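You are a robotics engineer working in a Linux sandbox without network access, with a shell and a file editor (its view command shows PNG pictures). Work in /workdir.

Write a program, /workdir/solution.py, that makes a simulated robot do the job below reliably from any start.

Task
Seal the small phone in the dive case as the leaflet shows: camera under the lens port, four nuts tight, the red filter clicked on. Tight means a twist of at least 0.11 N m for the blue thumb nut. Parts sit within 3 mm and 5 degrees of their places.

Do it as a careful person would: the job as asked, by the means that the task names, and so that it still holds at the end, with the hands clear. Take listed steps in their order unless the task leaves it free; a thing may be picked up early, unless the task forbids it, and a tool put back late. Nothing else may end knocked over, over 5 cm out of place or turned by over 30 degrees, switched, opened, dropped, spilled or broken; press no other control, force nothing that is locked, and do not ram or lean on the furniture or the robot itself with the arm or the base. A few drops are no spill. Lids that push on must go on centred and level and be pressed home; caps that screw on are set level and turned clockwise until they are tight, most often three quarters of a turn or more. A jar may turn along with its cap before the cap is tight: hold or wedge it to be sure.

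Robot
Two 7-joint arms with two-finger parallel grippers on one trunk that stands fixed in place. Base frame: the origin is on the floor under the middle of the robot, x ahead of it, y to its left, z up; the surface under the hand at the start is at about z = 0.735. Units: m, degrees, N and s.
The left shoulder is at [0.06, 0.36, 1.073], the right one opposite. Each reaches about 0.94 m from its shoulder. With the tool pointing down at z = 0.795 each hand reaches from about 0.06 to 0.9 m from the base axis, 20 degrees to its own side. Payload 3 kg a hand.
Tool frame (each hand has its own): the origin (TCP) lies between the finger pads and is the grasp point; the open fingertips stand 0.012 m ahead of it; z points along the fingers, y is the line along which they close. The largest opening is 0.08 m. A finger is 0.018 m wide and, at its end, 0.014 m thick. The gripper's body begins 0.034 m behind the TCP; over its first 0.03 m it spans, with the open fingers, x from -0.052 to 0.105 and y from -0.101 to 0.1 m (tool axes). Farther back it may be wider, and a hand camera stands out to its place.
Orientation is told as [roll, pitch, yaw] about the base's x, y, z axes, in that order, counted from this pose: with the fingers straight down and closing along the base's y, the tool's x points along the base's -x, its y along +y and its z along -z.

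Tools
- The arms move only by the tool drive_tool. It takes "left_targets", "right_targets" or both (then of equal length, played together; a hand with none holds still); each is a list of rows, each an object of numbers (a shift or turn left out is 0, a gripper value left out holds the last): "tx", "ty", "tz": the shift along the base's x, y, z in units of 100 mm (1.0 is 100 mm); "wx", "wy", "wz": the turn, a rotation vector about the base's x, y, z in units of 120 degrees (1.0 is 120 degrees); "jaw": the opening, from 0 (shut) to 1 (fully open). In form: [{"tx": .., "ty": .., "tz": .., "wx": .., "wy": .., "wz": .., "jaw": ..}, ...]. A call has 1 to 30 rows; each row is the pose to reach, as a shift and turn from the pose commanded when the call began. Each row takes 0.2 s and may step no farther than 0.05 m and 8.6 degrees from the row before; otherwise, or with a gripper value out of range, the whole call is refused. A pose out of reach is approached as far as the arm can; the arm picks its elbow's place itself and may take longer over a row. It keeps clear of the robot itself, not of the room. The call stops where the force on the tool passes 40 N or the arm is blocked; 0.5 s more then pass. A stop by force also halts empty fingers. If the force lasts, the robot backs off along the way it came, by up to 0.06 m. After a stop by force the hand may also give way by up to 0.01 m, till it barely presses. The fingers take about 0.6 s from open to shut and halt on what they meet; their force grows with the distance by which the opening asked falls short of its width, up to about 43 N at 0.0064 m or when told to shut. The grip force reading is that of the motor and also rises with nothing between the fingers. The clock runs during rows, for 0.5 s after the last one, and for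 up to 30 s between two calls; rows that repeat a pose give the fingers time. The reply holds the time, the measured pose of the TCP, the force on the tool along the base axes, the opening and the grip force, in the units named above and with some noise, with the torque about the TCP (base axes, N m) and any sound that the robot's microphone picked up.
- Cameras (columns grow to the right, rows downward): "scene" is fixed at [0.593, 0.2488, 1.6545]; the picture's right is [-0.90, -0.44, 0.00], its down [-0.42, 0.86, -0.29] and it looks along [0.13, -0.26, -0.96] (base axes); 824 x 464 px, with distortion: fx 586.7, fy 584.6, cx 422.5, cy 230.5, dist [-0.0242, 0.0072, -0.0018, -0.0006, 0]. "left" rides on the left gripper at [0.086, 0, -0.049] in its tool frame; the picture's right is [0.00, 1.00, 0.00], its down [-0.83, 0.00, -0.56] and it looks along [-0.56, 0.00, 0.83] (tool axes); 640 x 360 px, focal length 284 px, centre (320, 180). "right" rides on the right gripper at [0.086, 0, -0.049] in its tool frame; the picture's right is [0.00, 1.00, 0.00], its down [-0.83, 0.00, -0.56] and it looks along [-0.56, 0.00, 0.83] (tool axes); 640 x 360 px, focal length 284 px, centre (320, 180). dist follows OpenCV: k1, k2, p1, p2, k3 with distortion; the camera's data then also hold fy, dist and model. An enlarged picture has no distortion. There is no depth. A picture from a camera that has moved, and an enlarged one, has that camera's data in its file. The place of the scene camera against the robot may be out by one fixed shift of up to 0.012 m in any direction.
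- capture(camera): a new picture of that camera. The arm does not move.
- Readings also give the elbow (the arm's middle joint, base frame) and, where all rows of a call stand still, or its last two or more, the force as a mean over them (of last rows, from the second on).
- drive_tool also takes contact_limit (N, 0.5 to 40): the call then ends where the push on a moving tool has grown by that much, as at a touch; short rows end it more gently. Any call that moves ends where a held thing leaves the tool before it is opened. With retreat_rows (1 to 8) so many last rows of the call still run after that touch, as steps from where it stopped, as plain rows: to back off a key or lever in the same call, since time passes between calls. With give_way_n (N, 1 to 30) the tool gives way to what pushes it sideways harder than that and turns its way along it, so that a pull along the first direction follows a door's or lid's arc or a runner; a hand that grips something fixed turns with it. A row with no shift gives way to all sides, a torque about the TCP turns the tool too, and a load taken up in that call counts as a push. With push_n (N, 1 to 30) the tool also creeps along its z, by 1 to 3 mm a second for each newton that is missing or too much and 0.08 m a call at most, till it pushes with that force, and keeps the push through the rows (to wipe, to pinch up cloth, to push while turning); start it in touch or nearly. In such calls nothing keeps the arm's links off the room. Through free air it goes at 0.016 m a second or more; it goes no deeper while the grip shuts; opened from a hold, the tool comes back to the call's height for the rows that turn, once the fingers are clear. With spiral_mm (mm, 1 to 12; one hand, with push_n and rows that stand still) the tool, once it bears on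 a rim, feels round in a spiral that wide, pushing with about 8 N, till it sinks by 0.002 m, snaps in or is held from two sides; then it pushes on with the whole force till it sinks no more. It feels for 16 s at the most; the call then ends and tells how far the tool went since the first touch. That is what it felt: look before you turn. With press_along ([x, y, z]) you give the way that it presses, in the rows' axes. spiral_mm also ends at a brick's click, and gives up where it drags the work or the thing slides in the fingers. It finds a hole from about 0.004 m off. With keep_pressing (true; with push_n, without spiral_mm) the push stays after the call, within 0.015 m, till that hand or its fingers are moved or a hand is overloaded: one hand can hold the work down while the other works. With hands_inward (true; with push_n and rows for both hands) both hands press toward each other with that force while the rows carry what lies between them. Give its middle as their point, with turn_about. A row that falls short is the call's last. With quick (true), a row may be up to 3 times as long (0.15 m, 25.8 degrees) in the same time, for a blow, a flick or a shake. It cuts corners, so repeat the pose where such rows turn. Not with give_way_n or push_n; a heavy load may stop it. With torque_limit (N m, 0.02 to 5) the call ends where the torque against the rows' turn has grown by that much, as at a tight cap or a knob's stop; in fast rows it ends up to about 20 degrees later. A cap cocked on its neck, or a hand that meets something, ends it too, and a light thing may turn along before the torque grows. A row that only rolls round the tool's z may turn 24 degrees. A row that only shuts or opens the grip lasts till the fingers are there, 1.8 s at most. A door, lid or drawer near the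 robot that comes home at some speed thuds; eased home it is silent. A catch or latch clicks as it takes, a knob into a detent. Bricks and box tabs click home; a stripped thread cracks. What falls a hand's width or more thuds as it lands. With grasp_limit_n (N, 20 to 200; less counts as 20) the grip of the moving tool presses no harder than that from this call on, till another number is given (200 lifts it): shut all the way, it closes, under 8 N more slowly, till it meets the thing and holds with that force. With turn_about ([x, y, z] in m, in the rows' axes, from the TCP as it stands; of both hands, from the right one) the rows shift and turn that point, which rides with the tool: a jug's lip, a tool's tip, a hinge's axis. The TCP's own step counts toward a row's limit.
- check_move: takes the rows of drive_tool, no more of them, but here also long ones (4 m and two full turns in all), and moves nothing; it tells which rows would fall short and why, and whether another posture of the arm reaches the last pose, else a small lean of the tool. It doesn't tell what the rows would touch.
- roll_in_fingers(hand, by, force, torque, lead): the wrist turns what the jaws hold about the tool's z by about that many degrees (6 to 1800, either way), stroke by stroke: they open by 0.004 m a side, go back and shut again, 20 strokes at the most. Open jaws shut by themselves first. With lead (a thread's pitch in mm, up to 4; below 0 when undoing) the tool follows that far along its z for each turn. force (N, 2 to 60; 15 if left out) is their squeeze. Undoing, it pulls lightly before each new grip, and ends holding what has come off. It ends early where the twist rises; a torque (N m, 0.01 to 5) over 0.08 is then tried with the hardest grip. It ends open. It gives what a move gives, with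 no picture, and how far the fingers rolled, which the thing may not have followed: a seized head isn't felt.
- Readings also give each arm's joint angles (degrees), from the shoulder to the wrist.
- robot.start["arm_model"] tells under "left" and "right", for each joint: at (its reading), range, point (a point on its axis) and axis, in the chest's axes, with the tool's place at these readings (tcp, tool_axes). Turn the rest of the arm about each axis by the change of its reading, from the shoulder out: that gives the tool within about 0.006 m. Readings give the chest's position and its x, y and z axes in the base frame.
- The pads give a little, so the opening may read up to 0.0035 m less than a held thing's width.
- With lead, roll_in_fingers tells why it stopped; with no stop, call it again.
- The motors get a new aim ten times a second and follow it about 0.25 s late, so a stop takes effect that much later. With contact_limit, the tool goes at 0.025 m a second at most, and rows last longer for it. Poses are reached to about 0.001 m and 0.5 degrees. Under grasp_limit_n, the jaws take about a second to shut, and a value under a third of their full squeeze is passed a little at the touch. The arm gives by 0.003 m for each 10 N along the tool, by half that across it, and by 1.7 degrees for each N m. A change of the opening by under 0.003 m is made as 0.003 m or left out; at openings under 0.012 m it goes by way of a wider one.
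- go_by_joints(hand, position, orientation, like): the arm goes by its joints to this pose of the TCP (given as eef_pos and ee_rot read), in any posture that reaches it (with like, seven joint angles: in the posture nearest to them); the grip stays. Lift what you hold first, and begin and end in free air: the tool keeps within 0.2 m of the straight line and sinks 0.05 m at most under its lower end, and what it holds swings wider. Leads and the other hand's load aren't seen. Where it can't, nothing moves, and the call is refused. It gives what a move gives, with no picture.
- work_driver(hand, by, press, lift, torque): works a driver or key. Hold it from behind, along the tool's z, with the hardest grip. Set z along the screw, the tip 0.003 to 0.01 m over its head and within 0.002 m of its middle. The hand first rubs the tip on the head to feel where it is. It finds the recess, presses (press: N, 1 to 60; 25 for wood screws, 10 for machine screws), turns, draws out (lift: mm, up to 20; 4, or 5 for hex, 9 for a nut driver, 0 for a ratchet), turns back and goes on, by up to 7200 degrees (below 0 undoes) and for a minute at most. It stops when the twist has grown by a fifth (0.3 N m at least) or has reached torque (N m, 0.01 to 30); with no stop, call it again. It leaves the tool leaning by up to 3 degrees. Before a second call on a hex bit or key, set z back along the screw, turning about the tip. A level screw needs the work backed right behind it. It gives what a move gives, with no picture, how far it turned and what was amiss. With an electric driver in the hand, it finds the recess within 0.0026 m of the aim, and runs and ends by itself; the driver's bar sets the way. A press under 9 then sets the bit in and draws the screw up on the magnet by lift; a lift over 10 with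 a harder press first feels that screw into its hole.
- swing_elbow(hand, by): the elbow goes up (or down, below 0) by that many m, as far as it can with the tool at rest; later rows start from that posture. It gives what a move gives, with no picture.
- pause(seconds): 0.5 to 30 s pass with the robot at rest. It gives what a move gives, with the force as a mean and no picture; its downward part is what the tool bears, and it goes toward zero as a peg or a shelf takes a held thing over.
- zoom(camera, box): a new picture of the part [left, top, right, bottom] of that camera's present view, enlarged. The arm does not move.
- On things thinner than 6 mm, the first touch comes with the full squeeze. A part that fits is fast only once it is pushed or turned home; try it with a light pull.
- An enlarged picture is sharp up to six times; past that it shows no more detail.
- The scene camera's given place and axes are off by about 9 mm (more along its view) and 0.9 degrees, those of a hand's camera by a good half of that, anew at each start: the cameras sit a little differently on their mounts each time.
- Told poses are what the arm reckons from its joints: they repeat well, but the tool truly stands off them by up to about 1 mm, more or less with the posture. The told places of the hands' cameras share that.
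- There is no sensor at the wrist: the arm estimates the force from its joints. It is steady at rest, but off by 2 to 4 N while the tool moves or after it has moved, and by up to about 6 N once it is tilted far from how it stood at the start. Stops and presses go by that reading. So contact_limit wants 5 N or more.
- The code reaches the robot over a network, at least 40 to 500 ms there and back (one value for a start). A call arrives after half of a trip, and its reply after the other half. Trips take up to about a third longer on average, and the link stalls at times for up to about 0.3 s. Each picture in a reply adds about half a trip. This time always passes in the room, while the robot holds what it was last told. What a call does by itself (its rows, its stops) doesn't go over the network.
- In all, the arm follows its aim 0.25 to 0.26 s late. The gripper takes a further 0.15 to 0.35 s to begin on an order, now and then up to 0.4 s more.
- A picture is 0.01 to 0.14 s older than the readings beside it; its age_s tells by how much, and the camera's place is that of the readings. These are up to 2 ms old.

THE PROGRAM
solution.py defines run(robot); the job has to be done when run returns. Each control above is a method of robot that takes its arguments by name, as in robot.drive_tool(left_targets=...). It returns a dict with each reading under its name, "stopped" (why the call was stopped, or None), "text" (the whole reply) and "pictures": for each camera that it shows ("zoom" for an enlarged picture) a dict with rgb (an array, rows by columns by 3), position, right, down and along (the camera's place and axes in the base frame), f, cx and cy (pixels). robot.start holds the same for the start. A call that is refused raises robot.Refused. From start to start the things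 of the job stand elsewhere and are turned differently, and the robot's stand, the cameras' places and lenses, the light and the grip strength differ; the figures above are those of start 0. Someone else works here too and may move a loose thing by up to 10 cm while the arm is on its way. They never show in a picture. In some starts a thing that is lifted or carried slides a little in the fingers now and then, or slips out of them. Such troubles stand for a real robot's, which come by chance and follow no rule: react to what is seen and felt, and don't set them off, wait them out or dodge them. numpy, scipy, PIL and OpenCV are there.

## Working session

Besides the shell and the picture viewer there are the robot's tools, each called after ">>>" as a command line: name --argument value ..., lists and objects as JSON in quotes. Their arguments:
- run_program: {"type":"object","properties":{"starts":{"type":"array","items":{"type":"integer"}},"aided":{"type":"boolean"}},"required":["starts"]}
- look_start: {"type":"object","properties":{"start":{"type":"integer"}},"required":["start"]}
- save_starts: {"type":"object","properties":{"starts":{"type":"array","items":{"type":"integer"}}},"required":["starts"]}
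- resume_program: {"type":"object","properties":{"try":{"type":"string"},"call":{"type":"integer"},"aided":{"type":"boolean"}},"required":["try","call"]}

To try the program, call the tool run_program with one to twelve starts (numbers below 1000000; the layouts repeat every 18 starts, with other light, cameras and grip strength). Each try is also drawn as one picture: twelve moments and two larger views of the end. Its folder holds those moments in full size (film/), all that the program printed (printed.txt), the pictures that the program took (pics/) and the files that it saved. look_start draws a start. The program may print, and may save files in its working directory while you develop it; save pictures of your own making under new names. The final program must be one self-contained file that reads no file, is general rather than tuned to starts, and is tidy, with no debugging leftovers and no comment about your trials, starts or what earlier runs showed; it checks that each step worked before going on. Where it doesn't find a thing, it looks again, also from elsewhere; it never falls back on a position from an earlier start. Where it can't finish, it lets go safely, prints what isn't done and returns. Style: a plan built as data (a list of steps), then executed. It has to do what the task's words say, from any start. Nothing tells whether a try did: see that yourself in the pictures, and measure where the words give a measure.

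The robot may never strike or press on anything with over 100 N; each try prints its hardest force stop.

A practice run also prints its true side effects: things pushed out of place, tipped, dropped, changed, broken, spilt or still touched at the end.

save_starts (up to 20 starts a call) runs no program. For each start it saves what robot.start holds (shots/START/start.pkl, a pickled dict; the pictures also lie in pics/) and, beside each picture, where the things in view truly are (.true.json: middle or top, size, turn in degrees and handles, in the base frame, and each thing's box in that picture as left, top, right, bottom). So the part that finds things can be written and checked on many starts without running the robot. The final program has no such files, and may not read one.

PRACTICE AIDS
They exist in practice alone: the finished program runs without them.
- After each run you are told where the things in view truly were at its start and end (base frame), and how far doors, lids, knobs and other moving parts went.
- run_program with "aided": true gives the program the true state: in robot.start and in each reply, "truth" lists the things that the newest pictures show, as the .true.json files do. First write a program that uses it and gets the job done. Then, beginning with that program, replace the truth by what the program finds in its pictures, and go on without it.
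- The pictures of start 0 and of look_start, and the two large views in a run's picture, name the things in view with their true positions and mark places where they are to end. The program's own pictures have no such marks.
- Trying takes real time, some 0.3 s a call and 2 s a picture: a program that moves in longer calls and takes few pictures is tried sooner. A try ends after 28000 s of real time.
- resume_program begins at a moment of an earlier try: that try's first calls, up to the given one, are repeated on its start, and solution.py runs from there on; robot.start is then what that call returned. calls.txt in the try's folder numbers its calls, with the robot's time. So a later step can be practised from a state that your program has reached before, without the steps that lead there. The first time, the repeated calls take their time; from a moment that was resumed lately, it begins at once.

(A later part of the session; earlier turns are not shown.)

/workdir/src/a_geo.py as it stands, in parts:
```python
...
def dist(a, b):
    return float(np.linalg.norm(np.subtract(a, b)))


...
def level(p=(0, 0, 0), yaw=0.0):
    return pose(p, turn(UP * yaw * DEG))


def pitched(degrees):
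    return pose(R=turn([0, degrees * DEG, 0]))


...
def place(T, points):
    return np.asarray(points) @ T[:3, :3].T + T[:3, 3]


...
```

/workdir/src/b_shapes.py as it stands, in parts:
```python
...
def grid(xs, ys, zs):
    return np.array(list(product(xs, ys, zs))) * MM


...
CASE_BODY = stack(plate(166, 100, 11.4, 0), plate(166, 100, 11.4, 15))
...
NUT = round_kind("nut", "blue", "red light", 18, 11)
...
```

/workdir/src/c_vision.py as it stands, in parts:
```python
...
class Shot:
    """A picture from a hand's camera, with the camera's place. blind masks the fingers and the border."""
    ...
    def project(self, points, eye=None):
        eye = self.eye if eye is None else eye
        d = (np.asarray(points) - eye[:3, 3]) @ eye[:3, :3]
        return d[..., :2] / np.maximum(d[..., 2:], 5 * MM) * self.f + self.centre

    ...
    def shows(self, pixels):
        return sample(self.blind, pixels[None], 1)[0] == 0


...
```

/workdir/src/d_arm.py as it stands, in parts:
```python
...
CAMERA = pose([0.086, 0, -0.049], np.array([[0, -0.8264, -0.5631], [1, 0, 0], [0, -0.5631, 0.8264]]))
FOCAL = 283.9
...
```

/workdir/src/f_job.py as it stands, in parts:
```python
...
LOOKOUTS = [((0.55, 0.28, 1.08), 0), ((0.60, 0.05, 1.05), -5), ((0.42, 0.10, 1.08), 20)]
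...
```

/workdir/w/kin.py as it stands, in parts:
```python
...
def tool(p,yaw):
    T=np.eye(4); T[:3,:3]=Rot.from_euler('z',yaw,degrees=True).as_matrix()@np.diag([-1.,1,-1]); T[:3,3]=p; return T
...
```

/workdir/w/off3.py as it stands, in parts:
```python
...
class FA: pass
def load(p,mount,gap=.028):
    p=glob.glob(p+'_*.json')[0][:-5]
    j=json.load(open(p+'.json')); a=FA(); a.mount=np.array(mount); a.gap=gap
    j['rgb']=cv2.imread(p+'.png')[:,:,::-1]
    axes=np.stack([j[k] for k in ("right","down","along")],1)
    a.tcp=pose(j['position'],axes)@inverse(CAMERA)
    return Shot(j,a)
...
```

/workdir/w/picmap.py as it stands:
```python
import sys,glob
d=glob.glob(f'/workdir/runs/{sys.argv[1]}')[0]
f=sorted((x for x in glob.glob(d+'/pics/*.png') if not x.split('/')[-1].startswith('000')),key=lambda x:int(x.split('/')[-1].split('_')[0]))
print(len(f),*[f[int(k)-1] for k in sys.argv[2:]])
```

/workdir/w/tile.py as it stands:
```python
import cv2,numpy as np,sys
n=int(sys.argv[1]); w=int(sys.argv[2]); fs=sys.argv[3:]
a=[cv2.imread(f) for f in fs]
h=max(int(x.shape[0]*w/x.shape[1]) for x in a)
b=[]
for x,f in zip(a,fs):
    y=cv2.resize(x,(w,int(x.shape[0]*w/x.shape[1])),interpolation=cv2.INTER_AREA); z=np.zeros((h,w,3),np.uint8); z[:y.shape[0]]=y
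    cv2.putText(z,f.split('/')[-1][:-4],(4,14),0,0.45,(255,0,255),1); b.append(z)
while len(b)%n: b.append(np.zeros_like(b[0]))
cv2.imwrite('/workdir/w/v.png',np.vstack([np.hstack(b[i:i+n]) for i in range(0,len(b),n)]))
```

View /workdir/w/v.png

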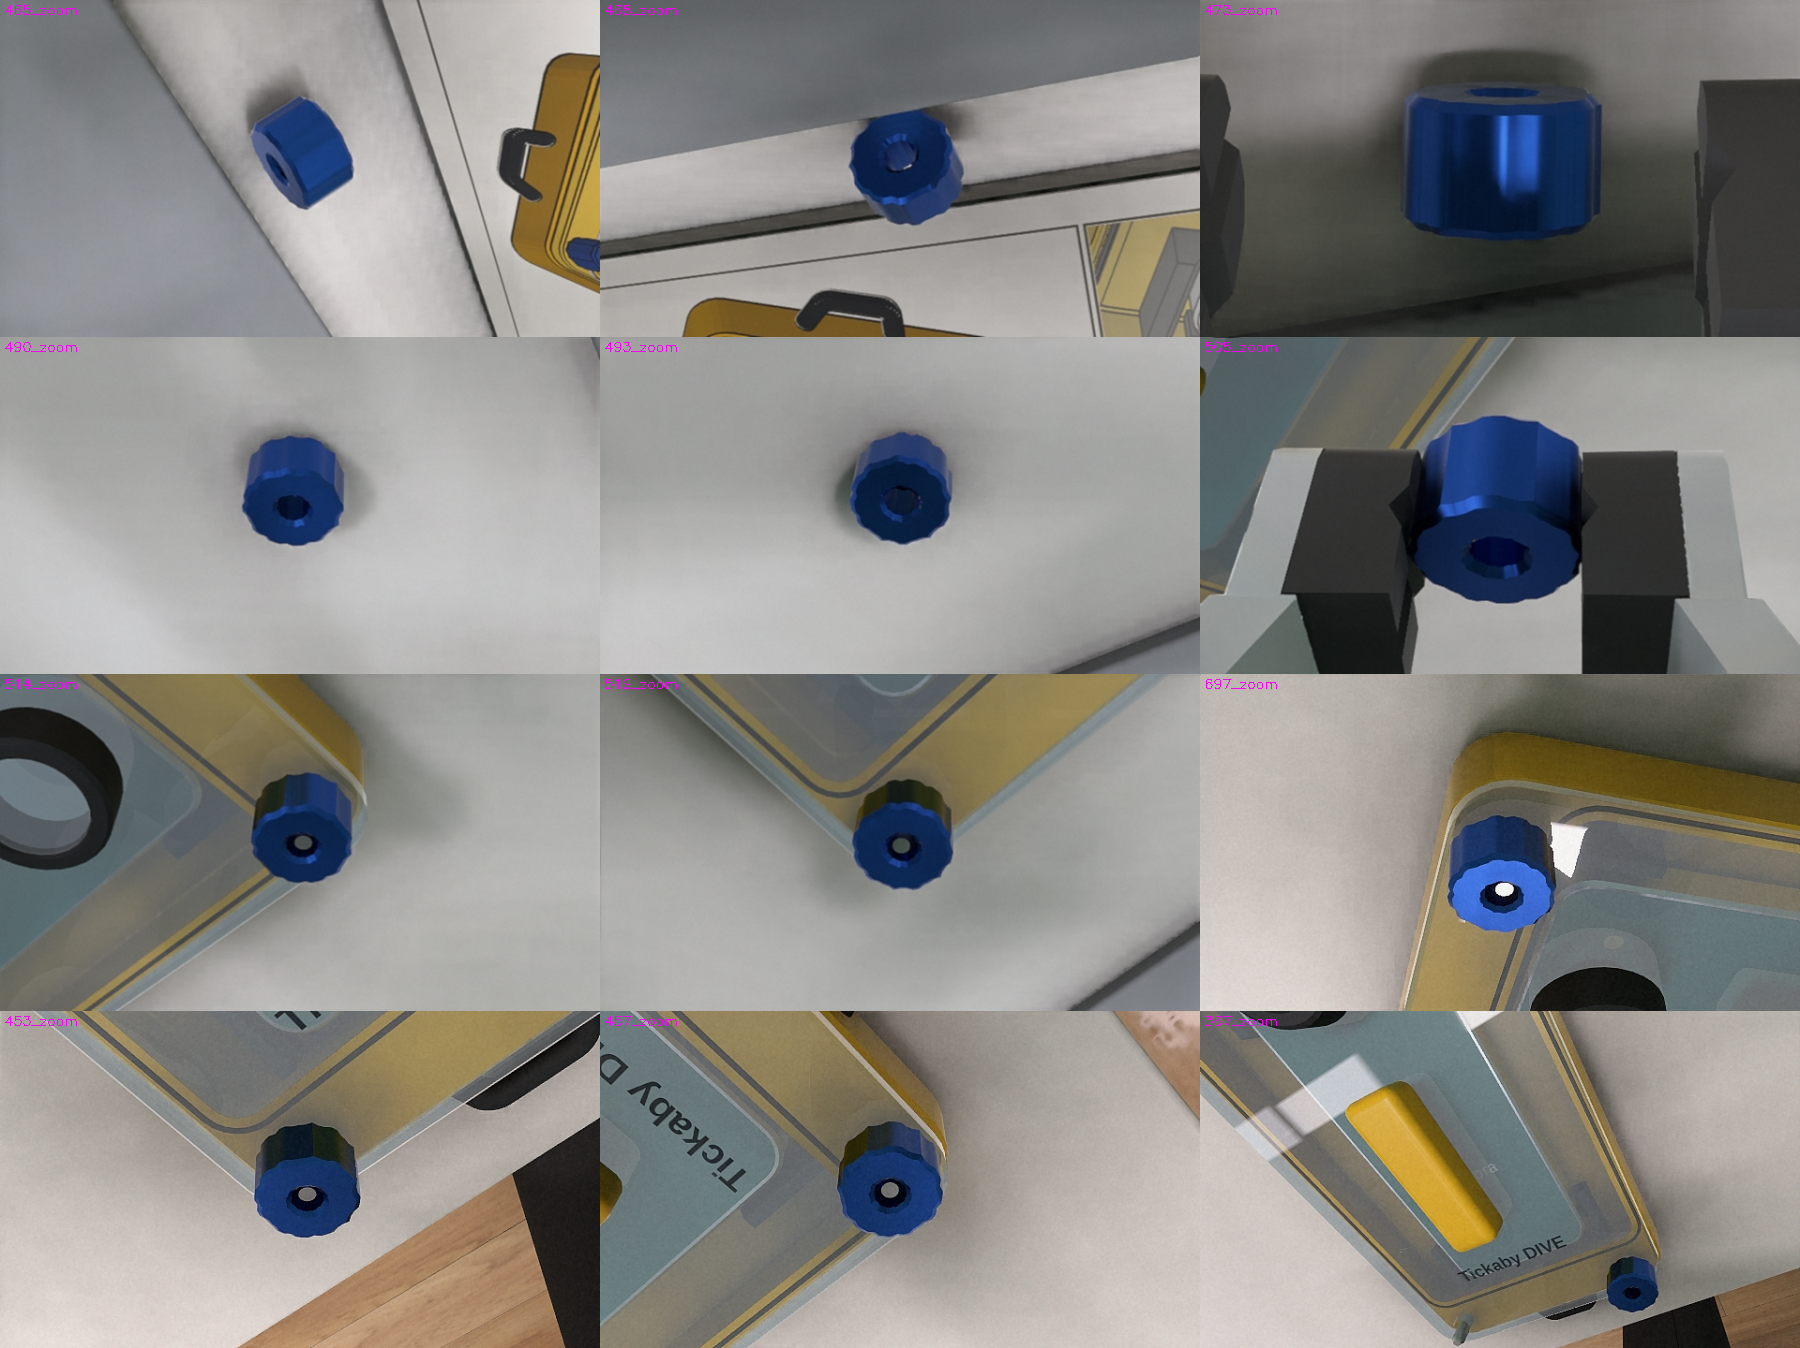

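```bash
cd /workdir; python - <<'E'
import json,glob
for s in (1,12):
    for f in sorted(glob.glob(f'shots/{s}/**/*.true.json',recursive=True))[:3]:
        d=json.load(open(f))
        for t in (d if isinstance(d,list) else d.get('things',d)):
            if 'nut' in str(t)[:80] and ('90' in str(t.get('tilt',''))or True) and s in (1,12) and f.endswith('scene.true.json'): print(s,t)
E
grep -n "nut" runs/026_start12/printed.txt | grep "grasp\|put\|measured\|tilt [5-9][0-9]" | cut -c1-200; grep -n -B1 "fit housing" runs/026_start1/printed.txt | grep "fit nut q.* 81[01]\." | cut -c1-120
```

```text
1 {'name': 'blue thumb nut', 'centre': [0.691, 0.165, 0.746], 'size': [0.018, 0.018, 0.011], 'yaw': -104.0, 'tilt': 0, 'foot_top_z': [0.741, 0.752], 'box': [288, 269, 300, 281]}
1 {'name': 'blue thumb nut', 'centre': [0.803, 0.214, 0.746], 'size': [0.018, 0.018, 0.011], 'yaw': -12.0, 'tilt': 0, 'foot_top_z': [0.741, 0.752], 'box': [270, 199, 283, 211]}
1 {'name': 'blue thumb nut', 'centre': [0.61, 0.018, 0.746], 'size': [0.018, 0.018, 0.011], 'yaw': 9.0, 'tilt': 0, 'foot_top_z': [0.741, 0.752], 'box': [374, 331, 386, 344]}
1 {'name': 'blue thumb nut', 'centre': [0.888, 0.056, 0.743], 'size': [0.018, 0.018, 0.011], 'yaw': 82.0, 'tilt': 90, 'foot_top_z': [0.732, 0.755], 'box': [374, 162, 386, 173]}
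12 {'name': 'blue thumb nut', 'centre': [0.705, 0.013, 0.746], 'size': [0.018, 0.018, 0.011], 'yaw': 20.0, 'tilt': 0, 'foot_top_z': [0.741, 0.752], 'box': [460, 201, 468, 210]}
12 {'name': 'blue thumb nut', 'centre': [0.642, 0.201, 0.746], 'size': [0.018, 0.018, 0.011], 'yaw': -121.0, 'tilt': 0, 'foot_top_z': [0.741, 0.752], 'box': [375, 175, 383, 184]}
12 {'name': 'blue thumb nut', 'centre': [0.774, 0.276, 0.743], 'size': [0.018, 0.018, 0.011], 'yaw': -4.0, 'tilt': 90, 'foot_top_z': [0.732, 0.755], 'box': [384, 114, 393, 124]}
12 {'name': 'blue thumb nut', 'centre': [0.778, 0.031, 0.74], 'size': [0.018, 0.018, 0.011], 'yaw': 172.0, 'tilt': 0, 'foot_top_z': [0.735, 0.746], 'box': [472, 172, 480, 181]}
60:[  499.9 c287 p88]   grasp nut left cost 0.0 final True lean 0 yaw -139 stretch 0.654 open 30 gap 16.2 grip 27.0 held [0.1 0.  8.4] 0
66:[  529.4 c305 p94]   measured nut [73.2 38.  31. ] yaw 108.3 tilt 1.3
82:[  707.6 c338 p101]   measured nut [73.3 37.9 26.2] yaw 145.3 tilt 0.6
87:[  733.0 c352 p104]   grasp nut left cost 0.0 final True lean 0 yaw -112 stretch 0.527 open 30 gap 16.8 grip 26.5 held [0.5 0.  8.4] 0
93:[  755.3 c368 p110]   measured nut [-73.  -38.2  31.4] yaw -122.2 tilt 4.1
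109:[  937.2 c399 p117]   measured nut [-73.  -38.1  26.5] yaw -100.3 tilt 3.4
114:[  962.5 c413 p120]   grasp nut left cost 1.7 final True lean 0 yaw 0 stretch 0.712 open 30 gap 17.1 grip 27.7 held [-0.2  0.   8.6] 0
121:[  989.8 c431 p126]   measured nut [-73.2  37.9  31.2] yaw 94.9 tilt 2.1
135:[ 1181.4 c465 p133]   measured nut [-72.7  38.1  26.5] yaw 121.9 tilt 2.2
137:[ 1197.5 c473 p135]   fit nut q 1.00 [774.1 276.  744.2] yaw 169.0 tilt 87.8 | d [ 5.2  4.1 -2.2] 
138:[ 1202.2 c477 p136]   fit nut q 0.83 [774.9 276.  742.8] yaw 169.0 tilt 87.8 | d [ 0.8 -0.  -1.4] 
140:[ 1211.2 c481 p136]   grasp nut left cost 11.8 final False lean 16 yaw -3 stretch 0.596 open 23 gap 10.9 grip 27.0 held [ 4.2  0.  13.2] 90
142:[ 1226.7 c488 p136]   put nut [565.  132.6 749.7] yaw 120.2 tilt 0.0 lean 0
143:[ 1236.1 c495 p138]   fit nut q 1.00 [564.3 135.1 749.7] yaw 121.4 tilt 89.7 | d [-0.7  2.5 -0. ] 
144:[ 1245.0 c500 p139]   fit nut q 0.99 [564.1 135.5 749.9] yaw 121.3 tilt 89.7 | d [-0.2  0.4  0.3] 
146:[ 1254.2 c504 p139]   grasp nut left cost 7.7 final False lean 23 yaw -151 stretch 0.519 open 30 gap 16.0 grip 27.2 held [4.2 0.  9.7] 67
148:[ 1274.2 c512 p139]   put nut [565.  132.6 751.8] yaw -163.7 tilt 0.0 lean 45
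152:[ 1304.2 c529 p142]   grasp nut left cost 0.0 final True lean 0 yaw -109 stretch 0.482 open 30 gap 17.1 grip 26.6 held [0.4 0.  8.2] 0
158:[ 1326.2 c545 p148]   measured nut [ 73.1 -38.1  30.9] yaw -65.9 tilt 0.5
175:[ 1513.2 c580 p155]   measured nut [ 73.1 -38.   26.2] yaw -77.7 tilt 0.7
56-[  324.1 c231 p65]   fit nut q 0.98 [543.7 -11.5 810.9] yaw -150.4 tilt 0.3 | d [-0.7 -0.3  0.8] 
83-[  554.8 c297 p81]   fit nut q 1.00 [394.4 -86.1 811.6] yaw -16.6 tilt 1.0 | d [ 0.5 -0.4  1. ] 
109-[  787.2 c364 p97]   fit nut q 0.98 [392.5 -13.7 810.7] yaw -32.5 tilt 0.6 | d [ 0.2 -0.3 -0.3] 
140-[ 1067.4 c456 p116]   fit nut q 1.00 [534.8 -96.4 811. ] yaw -151.2 tilt 0.4 | d [0.1 0.3 0.3] 
```

```bash
cd /workdir; sed -n 12,32p runs/026_start5/printed.txt | cut -c1-220; echo; sed -n 14,30p runs/026_start7/printed.txt | cut -c1-220; echo ...; sed -n 158,168p runs/026_start7/printed.txt | cut -c1-220;  echo; sed -n 48,68p runs/026_start15/printed.txt | cut -c1-220; cat w/off3.py; cat w/t6.py
```

```text
[  102.1 c75 p26]   fit housing q 0.97 [792.6 -42.4 739.8] yaw 76.5 tilt 0.4 | d [-0.2  1.4 -1.8] 
[  111.7 c81 p28]   fit housing q 0.84 [792.6 -42.1 739.5] yaw 76.5 tilt 0.3 | d [-0.   0.2 -0.3] 
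[  114.5 c84 p29]   fit housing q 0.92 [793.  -42.4 739.9] yaw 76.5 tilt 0.2 | d [ 0.4 -0.3  0.4] 
[  120.5 c87 p29]    feel right 16.0 short 0.0 F [ 1.  -0.1  3. ] gap 0.0334
[  123.5 c89 p29]   grasp housing right cost 5.2 final False lean 8 yaw -14 stretch 0.657 open 33 gap 20.5 grip 32.1 held [ 2.7 72.5 23.1] 8
[  127.1 c92 p29]    drive_tool ['stopped in row 6 (right hand): the held thing left the tool; the commanded pose is now the measured one']
Setback at 'bring the housing within reach of both hands': the housing slipped out of the fingers
[  150.9 c108 p35]   board q 0.94
[  150.9 c108 p35]   board [723.1  -6.  735. ] yaw -2.3 tilt 0.0 | housing [660.  -5.]; phone [777. 136.]; lid [ 649. -227.]; nut [610.  28.]; nut [597. -27.]; nut [774. 258.]; nut [842. 214.]; filter [618. 160.]
[  162.5 c115 p37]   fit housing q 0.00 [661.4  -4.2 797.8] yaw 110.2 tilt 21.7 | d [ 1.8  1.  15. ] 
Setback at 'bring the housing within reach of both hands': the housing is not seen where it should be
[  187.1 c131 p43]   board q 0.91
[  187.1 c131 p43]   board [722.7  -5.2 735. ] yaw -2.3 tilt 0.0 | housing [706. -25.]; phone [776. 137.]; lid [ 649. -227.]; nut [610.  28.]; nut [597. -27.]; nut [773. 259.]; nut [842. 215.]; filter [617. 161.]
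[  195.8 c137 p45]   fit housing q 0.81 [705.7 -23.3 740.1] yaw 98.3 tilt 0.7 | d [-0.4  2.1 -0.9] 
[  204.4 c143 p47]   fit housing q 0.81 [705.9 -23.3 739.9] yaw 98.2 tilt 0.3 | d [ 0.2  0.1 -0.2] 
[  213.2 c148 p48]   fit housing q 0.81 [705.  -24.7 741.7] yaw 98.1 tilt 0.3 | d [-0.9 -1.5  1.8] 
[  218.1 c150 p48]    feel left 16.0 short 0.0 F [-0.6  0.4  1.5] gap 0.0331
[  221.3 c152 p48]   grasp housing left cost 4.9 final False lean 0 yaw 8 stretch 0.628 open 33 gap 20.5 grip 31.3 held [ -0.1 -72.5  22.3] 0
[  232.4 c157 p48]    feel left 24.0 short 4.7 F [ 1.4 -0.4  0.4] gap 0.0205
[  235.8 c159 p48]   put housing [451.7 -24.4 735. ] yaw 0.1 tilt 0.0 lean 0
[  251.3 c169 p50]   fit housing q 0.95 [451.8 -24.  733.7] yaw 0.0 tilt 0.4 | d [ 0.1  0.4 -1.3] 

[   98.8 c82 p28]   fit housing q 0.92 [657.8 -10.2 740.7] yaw -2.7 tilt 0.3 | d [ 0.2  0.3 -0.1] 
[  101.6 c85 p29]   fit housing q 0.93 [657.9 -10.7 740.6] yaw -2.9 tilt 0.0 | d [ 0.1 -0.5 -0.1] 
[  107.0 c88 p29]    feel right 16.0 short 0.0 F [-1.   1.3 -0.6] gap 0.0332
[  110.0 c90 p29]   grasp housing right cost 5.0 final False lean 0 yaw 87 stretch 0.555 open 33 gap 20.6 grip 26.3 held [ -0.4 -72.5  22.2] 0
[  113.2 c93 p29]    drive_tool ['stopped in row 6 (right hand): the held thing left the tool; the commanded pose is now the measured one']
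Setback at 'bring the housing within reach of both hands': the housing slipped out of the fingers
[  133.3 c108 p35]   board q 0.87
[  133.3 c108 p35]   board [641.4  -9.7 734.9] yaw -2.4 tilt 0.0 | housing [495. -21.]; phone [682. 142.]; lid [ 700. -185.]; nut [781.  11.]; nut [534.  72.]; nut [526. 232.]; nut [509.  40.]; filter [525. 164.]
[  143.8 c115 p37]   fit housing q 0.09 [502.7 -17.9 767.9] yaw -3.6 tilt 14.6 | d [  7.2   3.2 -13.1] 
Setback at 'bring the housing within reach of both hands': the housing is not seen where it should be
[  164.8 c130 p43]   board q 0.88
[  164.8 c130 p43]   board [641.4  -9.7 734.9] yaw -2.4 tilt 0.0 | housing [554.  -7.]; phone [682. 142.]; lid [ 699. -185.]; nut [534.  72.]; nut [781.  11.]; nut [526. 232.]; filter [525. 163.]
[  172.7 c136 p45]   fit housing q 0.96 [549.3 -11.9 747.1] yaw -1.3 tilt 6.7 | d [-5.  -5.2  6.2] 
[  180.6 c142 p47]   fit housing q 0.91 [549.4 -12.  746.7] yaw -1.3 tilt 6.9 | d [ 0.1 -0.1 -0.3] 
[  183.4 c145 p48]   fit housing q 0.94 [549.6 -12.3 746.6] yaw -1.3 tilt 7.0 | d [ 0.3 -0.4 -0.1] 
[  187.8 c147 p48]    feel right 16.0 short 0.0 F [-0.8 -1.7 -0.7] gap 0.033
[  190.8 c149 p48]   grasp housing right cost 5.1 final False lean 7 yaw 89 stretch 0.452 open 33 gap 20.6 grip 26.1 held [  1.8 -72.5  23.2] 0
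...
[ 1038.5 c503 p131]   fit nut q 0.95 [310.   19.4 761.3] yaw 89.5 tilt 2.9 | d [-0.4  4.1 -0.6] 
[ 1038.5 c503 p131]   measured nut [-73.2  37.8  26.5] yaw 92.4 tilt 2.9
[ 1038.5 c503 p131] == 13 set nut 4 on its stud  (real 464 s, table 734.6)
Setback at 'set nut 4 on its stud': no loose nut is to be seen
[ 1059.3 c519 p137]   board q 0.74
[ 1059.3 c519 p137]   board [640.7  -9.9 734.6] yaw -2.3 tilt 0.0 | housing [381. -22.]; phone [381. -22.]; lid [382. -21.]; nut [456.  13.]; nut [306. -56.]; nut [310.  19.]; nut [513.  37.]; filter [525. 164.]
[ 1069.0 c526 p139]   fit housing q 0.91 [382.1 -22.2 734.3] yaw -3.7 tilt 0.2 | d [ 0.9 -0.3 -0.5] 
[ 1080.8 c534 p141]   fit nut q 0.90 [511.2  36.2 746.6] yaw 19.0 tilt 1.8 | d [-1.8 -0.7  0.5] 
[ 1083.6 c538 p142]   fit nut q 0.97 [511.3  35.8 746.6] yaw 18.9 tilt 0.0 | d [ 0.1 -0.4 -0. ] 
[ 1088.0 c540 p142]    feel left 16.0 short 0.0 F [ 0.2 -2.   1.6] gap 0.0302
[ 1091.0 c542 p142]   grasp nut left cost -0.7 final True lean 0 yaw -56 stretch 0.481 open 30 gap 17.0 grip 26.5 held [-0.1  0.   8.2] 0

[  357.1 c215 p58]   fit lid q 1.00 [ 659.5 -179.8  740.1] yaw -0.3 tilt 0.1 | d [-0.2 -0.5  0.1] 
[  364.0 c218 p58]    feel right 16.0 short 0.0 F [ 0.5 -0.3  1.2] gap 0.0275
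[  367.6 c220 p58]   grasp lid right cost 0.8 final True lean 0 yaw 180 stretch 0.546 open 28 gap 15.5 grip 30.2 held [ 3.3  0.  19. ] 0
[  369.2 c221 p58]    drive_tool ['stopped in row 3 (right hand): the held thing left the tool; the commanded pose is now the measured one']
Setback at 'put the lid on, port over the camera': the lid slipped out of the fingers
[  400.7 c238 p64]   board q 0.99
[  400.7 c238 p64]   board [ 690.6 -182.7  734.8] yaw -0.8 tilt 0.0 | housing [422. -61.]; phone [422. -61.]; lid [ 633. -176.]; nut [704.  -1.]; nut [543.   2.]; nut [588.  13.]; nut [819. -45.]; filter [647. -46.]
[  413.3 c245 p66]   fit housing q 0.94 [420.8 -59.7 733.6] yaw 179.9 tilt 0.2 | d [-1.1  0.9 -1.3] 
[  423.7 c251 p68]   fit lid q 1.00 [ 657.3 -176.   740.2] yaw -0.5 tilt 0.3 | d [24.2  0.4 -0.5] 
[  431.7 c255 p69]   fit lid q 1.00 [ 657.  -176.4  740. ] yaw -0.7 tilt 0.1 | d [-0.3 -0.3 -0.3] 
[  437.4 c257 p69]    feel right 16.0 short 0.0 F [-0.5  0.2 -0.8] gap 0.0279
[  441.3 c259 p69]   grasp lid right cost 1.2 final True lean 0 yaw 179 stretch 0.545 open 28 gap 15.5 grip 30.0 held [ 2.4  0.  19.2] 0
[  451.1 c264 p70]   fit lid q 0.06 [418.4 -59.2 774.5] yaw 179.2 tilt 2.4 | d [-2.1  1.1 -3. ] 
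Setback at 'put the lid on, port over the camera': the lid is not seen where it should be
[  458.6 c268 p70]    drive_tool ['stopped in row 10 (right hand): the held thing left the tool; the commanded pose is now the measured one']
[  484.4 c283 p76]   board q 0.99
[  484.4 c283 p76]   board [ 690.9 -182.9  734.8] yaw -0.8 tilt 0.0 | housing [421. -60.]; phone [421. -60.]; lid [ 684. -211.]; nut [543.   1.]; nut [704.  -1.]; nut [819. -44.]; nut [588.  13.]; filter [647. -46.]
[  496.9 c290 p78]   fit housing q 0.93 [420.7 -59.7 733.8] yaw 179.9 tilt 0.3 | d [-0.1  0.   0.2] 
[  506.2 c296 p80]   fit lid q 0.99 [ 660.2 -210.2  739.8] yaw 179.8 tilt 0.3 | d [-23.5   1.   -1. ] 
[  510.0 c299 p81]   fit lid q 1.00 [ 660.7 -210.2  739.9] yaw 179.7 tilt 0.1 | d [ 0.5 -0.   0.1] 
[  515.6 c301 p81]    feel right 16.0 short 0.0 F [-0.7  0.6  0.2] gap 0.0279
import glob,json,pickle,sys
exec(''.join(open(f).read() for f in sorted(glob.glob('/workdir/src/*.py'))))
np.set_printoptions(suppress=True,linewidth=200)
def show(T): return f'{(T[:3,3]*1e3).round(2)} yaw {yaw_of(T):.1f} tilt {tilt_of(T):.1f}'
class FA: pass
def load(p,mount,gap=.028):
    p=glob.glob(p+'_*.json')[0][:-5]
    j=json.load(open(p+'.json')); a=FA(); a.mount=np.array(mount); a.gap=gap
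    j['rgb']=cv2.imread(p+'.png')[:,:,::-1]
    axes=np.stack([j[k] for k in ("right","down","along")],1)
    a.tcp=pose(j['position'],axes)@inverse(CAMERA)
    return Shot(j,a)
def draw(name,shot,T,edges,up=1,colour=(255,0,255),im=None):
    if im is None:
        im=np.ascontiguousarray(shot.rgb[:,:,::-1].astype(np.uint8)); im[shot.blind>0]//=2
        im=cv2.resize(im,None,fx=up,fy=up,interpolation=cv2.INTER_CUBIC)
    for e in edges:
        P,_=outline(shot,T,e.corners,shot.eye)
        for q in np.clip((shot.project(place(T,P))+.5)*up-.5,-1000,3000): cv2.circle(im,tuple(np.round(q*8).astype(int).tolist()),8,colour,-1,cv2.LINE_AA,3)
    if name: cv2.imwrite('/workdir/w/'+name+'.png',im)
    return im
exec(open('/workdir/w/off3.py').read())
d='/workdir/runs/022_start0/'
ims=[]
for n,k,arm,gap,T,E,sp in ((103,3,1,.033,level([.7488,-.0002,.7409],-3),CASE.edges,AS_IT_LAY),(740,16,0,.028,level([.4615,.0156,.7358],-3.2),CASE_RIM,LEVEL),(744,16,1,.028,level([.4614,.0151,.7357],-3.2),CASE_RIM,LEVEL)):
    m=pickle.load(open(d+f'state{k}.pkl','rb'))['mount']; print(np.r_[m[arm][:3]*1e3,m[arm][3:]/DEG].round(2))
    s=load(d+f'pics/{n}',m[arm],gap); f=fit_edges([s],E,T,sp,5*MM); print(show(f.pose),f.quality)
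    im=draw(None,s,T,E,2,(0,255,0)); ims.append(draw(None,s,f.pose,E,2,im=im))
cv2.imwrite('/workdir/w/v.png',np.vstack(ims))
```

```bash
cd /workdir; python w/tile.py 3 600 $(python w/picmap.py 026_start12 1 2 3 4 5 6 | cut -d' ' -f2-) $(python w/picmap.py 026_start9 44 45 31 | cut -d' ' -f2-)
```

```text
(no output)
```

View /workdir/w/v.png

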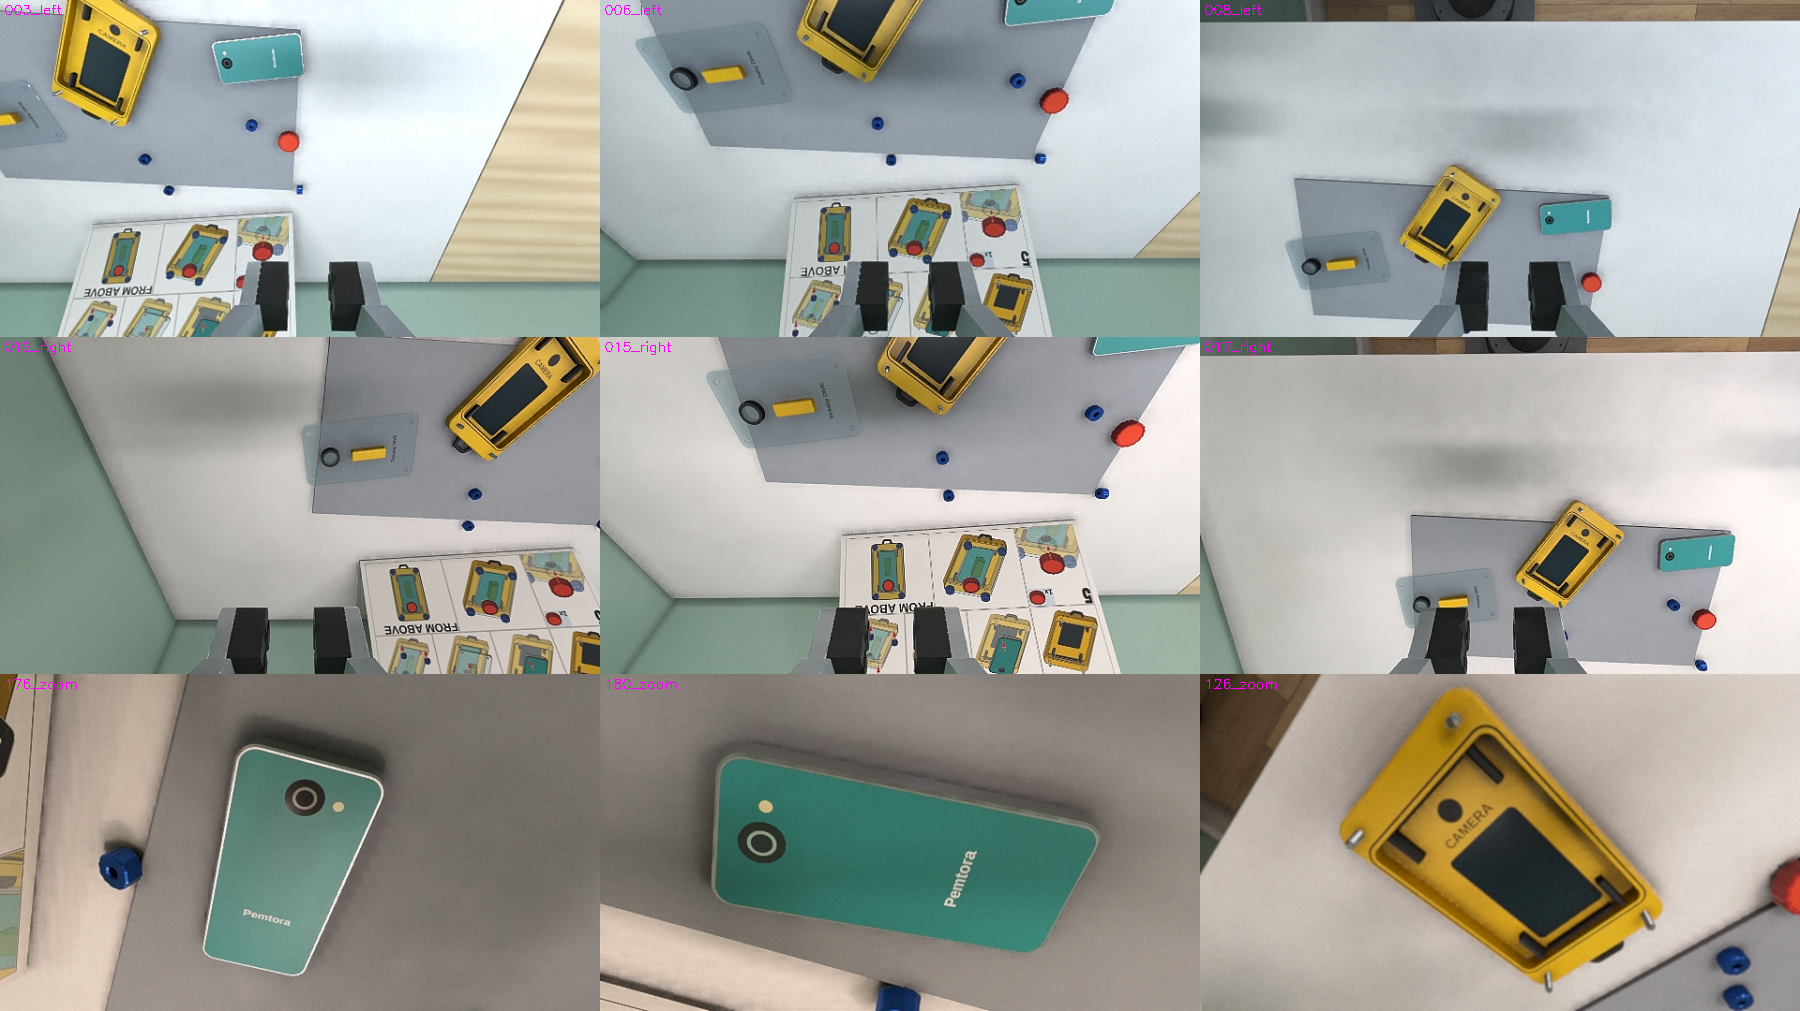

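```bash
cd /workdir; grep -H "left the tool" runs/*/printed.txt | cut -c1-120; cat > w/t7.py <<'E'
exec(open('/workdir/w/off3.py').read())
def shot(T,gap=.015):
    a=FA(); a.mount=np.zeros(6); a.gap=gap; a.tcp=T; C=T@CAMERA
    return Shot(dict(rgb=np.zeros((360,640,3)),f=FOCAL,cx=320,cy=180,position=C[:3,3],right=C[:3,0],down=C[:3,1],along=C[:3,2]),a)
def cover(L,body,ys=np.arange(.42,-.43,-.06),xs=np.arange(.33,.94,.04),maxd=9):
    S=[shot(tool([x,y*s,z])@pitched(p)) for s in (1,-1) for (x,y,z),p in L]
    for x in xs:
        print(f'{x:.2f}',' '.join(str(min(sum(bool(s.shows(s.project(place(level([x,y,.738],yaw),body*1.1))).all() and dist(s.eye[:3,3],[x,y,.74])<maxd) for s in S) for yaw in (0,45,90,135))) for y in ys))
dense=np.vstack([CASE_BODY*k for k in (1,.6,.3)]+[grid(range(-80,81,20),(-50,50),[15]),grid((-83,83),range(-40,41,20),[15])])
for L in (LOOKOUTS,[((0.55,0.28,1.08),0),((0.60,0.05,1.05),-5),((0.42,0.10,1.08),20),((0.42,0.2,1.2),8)],[((0.56,0.26,1.08),0),((0.62,0.05,1.08),0),((0.42,0.10,1.06),18),((0.42,0.18,1.22),6)]):
    print(L); cover(L,dense); print('nut'); cover(L,NUT.body,maxd=.56)
E
python w/t7.py
```

```text
runs/022_start3/printed.txt:[  984.1 c428 p122]    drive_tool ['stopped in row 8 (left hand): the held thing left the to
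runs/026_start15/printed.txt:[  369.2 c221 p58]    drive_tool ['stopped in row 3 (right hand): the held thing left the t
runs/026_start15/printed.txt:[  458.6 c268 p70]    drive_tool ['stopped in row 10 (right hand): the held thing left the 
runs/026_start5/printed.txt:[  127.1 c92 p29]    drive_tool ['stopped in row 6 (right hand): the held thing left the too
runs/026_start7/printed.txt:[  113.2 c93 p29]    drive_tool ['stopped in row 6 (right hand): the held thing left the too
runs/026_start9/printed.txt:[  331.5 c259 p75]    drive_tool ['stopped in row 6 (right hand): the held thing left the to
runs/026_start9/printed.txt:[  921.5 c500 p138]    drive_tool ['stopped in row 4 (left hand): the held thing left the to
runs/026_start9/printed.txt:[ 1209.6 c608 p165]    drive_tool ['stopped in row 3 (right hand): the held thing left the t
[((0.55, 0.28, 1.08), 0), ((0.6, 0.05, 1.05), -5), ((0.42, 0.1, 1.08), 20)]
0.33 0 1 1 1 2 2 2 2 2 2 2 1 1 1 0
0.37 1 1 1 1 2 2 2 2 2 2 2 1 1 1 1
0.41 1 1 1 2 2 2 2 2 2 2 2 2 1 1 1
0.45 1 1 1 2 2 2 2 2 2 2 2 2 1 1 1
0.49 1 1 1 2 2 2 2 2 2 2 2 2 1 1 1
0.53 1 1 1 1 1 1 0 0 0 1 1 1 1 1 1
0.57 1 1 0 1 1 1 0 0 0 1 1 1 0 1 1
0.61 2 2 1 2 2 1 1 2 1 1 2 2 1 2 2
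0.65 2 2 2 2 2 1 2 2 2 1 2 2 2 2 2
0.69 1 1 2 3 3 3 4 4 4 3 3 3 2 1 1
0.73 1 2 2 3 3 3 4 4 4 3 3 3 2 2 1
0.77 1 2 2 3 3 4 4 4 4 4 3 3 2 2 1
0.81 2 2 3 3 3 4 4 4 4 4 3 3 3 2 2
0.85 1 2 2 2 3 3 4 4 4 3 3 2 2 2 1
0.89 1 2 2 2 3 3 3 4 3 3 3 2 2 2 1
0.93 1 2 2 2 2 1 1 2 1 1 2 2 2 2 1
nut
0.33 1 1 1 2 2 2 2 2 2 2 2 2 1 1 1
0.37 1 1 1 2 2 2 2 2 2 2 2 2 1 1 1
0.41 1 1 1 2 2 2 2 2 2 2 2 2 1 1 1
0.45 1 1 1 2 2 2 2 2 2 2 2 2 1 1 1
0.49 2 2 2 3 3 3 4 4 4 3 3 3 2 2 2
0.53 2 2 2 2 3 3 4 4 4 3 3 2 2 2 2
0.57 1 3 3 4 5 5 6 6 6 5 5 4 3 3 1
0.61 1 3 4 4 3 5 5 4 5 5 3 4 4 3 1
0.65 2 2 4 3 3 5 5 4 5 5 3 3 4 2 2
0.69 2 2 3 3 3 4 3 4 3 4 3 3 3 2 2
0.73 2 2 3 3 3 4 3 4 3 4 3 3 3 2 2
0.77 1 2 3 3 3 3 3 2 3 3 3 3 3 2 1
0.81 1 2 2 3 3 3 2 2 2 3 3 3 2 2 1
0.85 0 1 2 2 3 2 2 2 2 2 3 2 2 1 0
0.89 0 0 0 1 1 2 2 2 2 2 1 1 0 0 0
0.93 0 0 0 0 0 1 2 2 2 1 0 0 0 0 0
[((0.55, 0.28, 1.08), 0), ((0.6, 0.05, 1.05), -5), ((0.42, 0.1, 1.08), 20), ((0.42, 0.2, 1.2), 8)]
0.33 0 1 1 1 2 2 2 2 2 2 2 1 1 1 0
0.37 1 1 1 1 2 2 2 2 2 2 2 1 1 1 1
0.41 2 2 2 3 4 4 4 4 4 4 4 3 2 2 2
0.45 2 2 2 4 4 4 4 4 4 4 4 4 2 2 2
0.49 2 2 2 4 4 4 4 4 4 4 4 4 2 2 2
0.53 2 2 2 3 3 3 2 2 2 3 3 3 2 2 2
0.57 2 2 2 3 3 3 2 2 2 3 3 3 2 2 2
0.61 3 3 3 4 4 3 3 4 3 3 4 4 3 3 3
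0.65 3 3 4 4 4 3 4 4 4 3 4 4 4 3 3
0.69 2 3 4 5 5 5 6 6 6 5 5 5 4 3 2
0.73 2 3 3 4 4 4 5 6 5 4 4 4 3 3 2
0.77 1 3 3 4 4 5 5 4 5 5 4 4 3 3 1
0.81 3 3 4 4 4 5 4 4 4 5 4 4 4 3 3
0.85 2 3 3 3 4 4 4 4 4 4 4 3 3 3 2
0.89 2 3 3 3 4 4 3 4 3 4 4 3 3 3 2
0.93 2 3 3 3 3 1 1 2 1 1 3 3 3 3 2
nut
0.33 1 2 2 3 3 3 3 4 3 3 3 3 2 2 1
0.37 1 2 2 3 3 3 3 4 3 3 3 3 2 2 1
0.41 1 2 2 3 3 3 3 2 3 3 3 3 2 2 1
0.45 1 2 2 3 3 3 3 2 3 3 3 3 2 2 1
0.49 2 2 3 4 4 4 5 4 5 4 4 4 3 2 2
0.53 2 2 2 3 4 4 4 4 4 4 4 3 2 2 2
0.57 1 3 3 4 5 5 6 6 6 5 5 4 3 3 1
0.61 1 3 4 4 3 5 5 4 5 5 3 4 4 3 1
0.65 2 2 4 3 3 5 5 4 5 5 3 3 4 2 2
0.69 2 2 3 3 3 4 3 4 3 4 3 3 3 2 2
0.73 2 2 3 3 3 4 3 4 3 4 3 3 3 2 2
0.77 1 2 3 3 3 3 3 2 3 3 3 3 3 2 1
0.81 1 2 2 3 3 3 2 2 2 3 3 3 2 2 1
0.85 0 1 2 2 3 2 2 2 2 2 3 2 2 1 0
0.89 0 0 0 1 1 2 2 2 2 2 1 1 0 0 0
0.93 0 0 0 0 0 1 2 2 2 1 0 0 0 0 0
[((0.56, 0.26, 1.08), 0), ((0.62, 0.05, 1.08), 0), ((0.42, 0.1, 1.06), 18), ((0.42, 0.18, 1.22), 6)]
0.33 0 0 0 0 0 0 0 0 0 0 0 0 0 0 0
0.37 0 1 1 1 2 2 2 2 2 2 2 1 1 1 0
0.41 1 2 2 3 4 4 4 4 4 4 4 3 2 2 1
0.45 2 2 2 3 4 4 4 4 4 4 4 3 2 2 2
0.49 2 2 2 4 4 4 4 4 4 4 4 4 2 2 2
0.53 2 2 3 3 3 3 2 2 2 3 3 3 3 2 2
0.57 2 2 3 3 3 3 2 2 2 3 3 3 3 2 2
0.61 3 4 3 4 4 4 3 4 3 4 4 4 3 4 3
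0.65 3 4 3 4 4 3 4 4 4 3 4 4 3 4 3
0.69 2 4 4 5 5 5 6 6 6 5 5 5 4 4 2
0.73 3 4 4 5 5 6 6 6 6 6 5 5 4 4 3
0.77 4 4 5 5 5 6 6 6 6 6 5 5 5 4 4
0.81 4 3 4 4 5 5 5 4 5 5 5 4 4 3 4
0.85 2 3 3 3 4 4 4 4 4 4 4 3 3 3 2
0.89 2 3 3 3 4 4 3 4 3 4 4 3 3 3 2
0.93 3 3 3 3 3 1 1 2 1 1 3 3 3 3 3
nut
0.33 1 1 2 3 3 3 3 2 3 3 3 3 2 1 1
0.37 1 1 2 3 3 3 3 2 3 3 3 3 2 1 1
0.41 1 1 2 3 3 3 3 2 3 3 3 3 2 1 1
0.45 1 1 1 3 3 3 2 2 2 3 3 3 1 1 1
0.49 1 1 1 2 3 2 2 2 2 2 3 2 1 1 1
0.53 2 2 2 3 3 3 4 4 4 3 3 3 2 2 2
0.57 2 3 4 4 5 6 6 6 6 6 5 4 4 3 2
0.61 2 3 4 4 4 5 5 4 5 5 4 4 4 3 2
0.65 2 3 4 4 3 5 5 4 5 5 3 4 4 3 2
0.69 2 2 4 3 3 4 4 4 4 4 3 3 4 2 2
0.73 1 2 3 3 3 4 3 4 3 4 3 3 3 2 1
0.77 1 2 2 3 3 3 3 4 3 3 3 3 2 2 1
0.81 1 1 2 3 3 3 3 2 3 3 3 3 2 1 1
0.85 0 1 1 2 3 3 2 2 2 3 3 2 1 1 0
0.89 0 0 0 0 1 2 2 2 2 2 1 0 0 0 0
0.93 0 0 0 0 0 1 1 2 1 1 0 0 0 0 0
```

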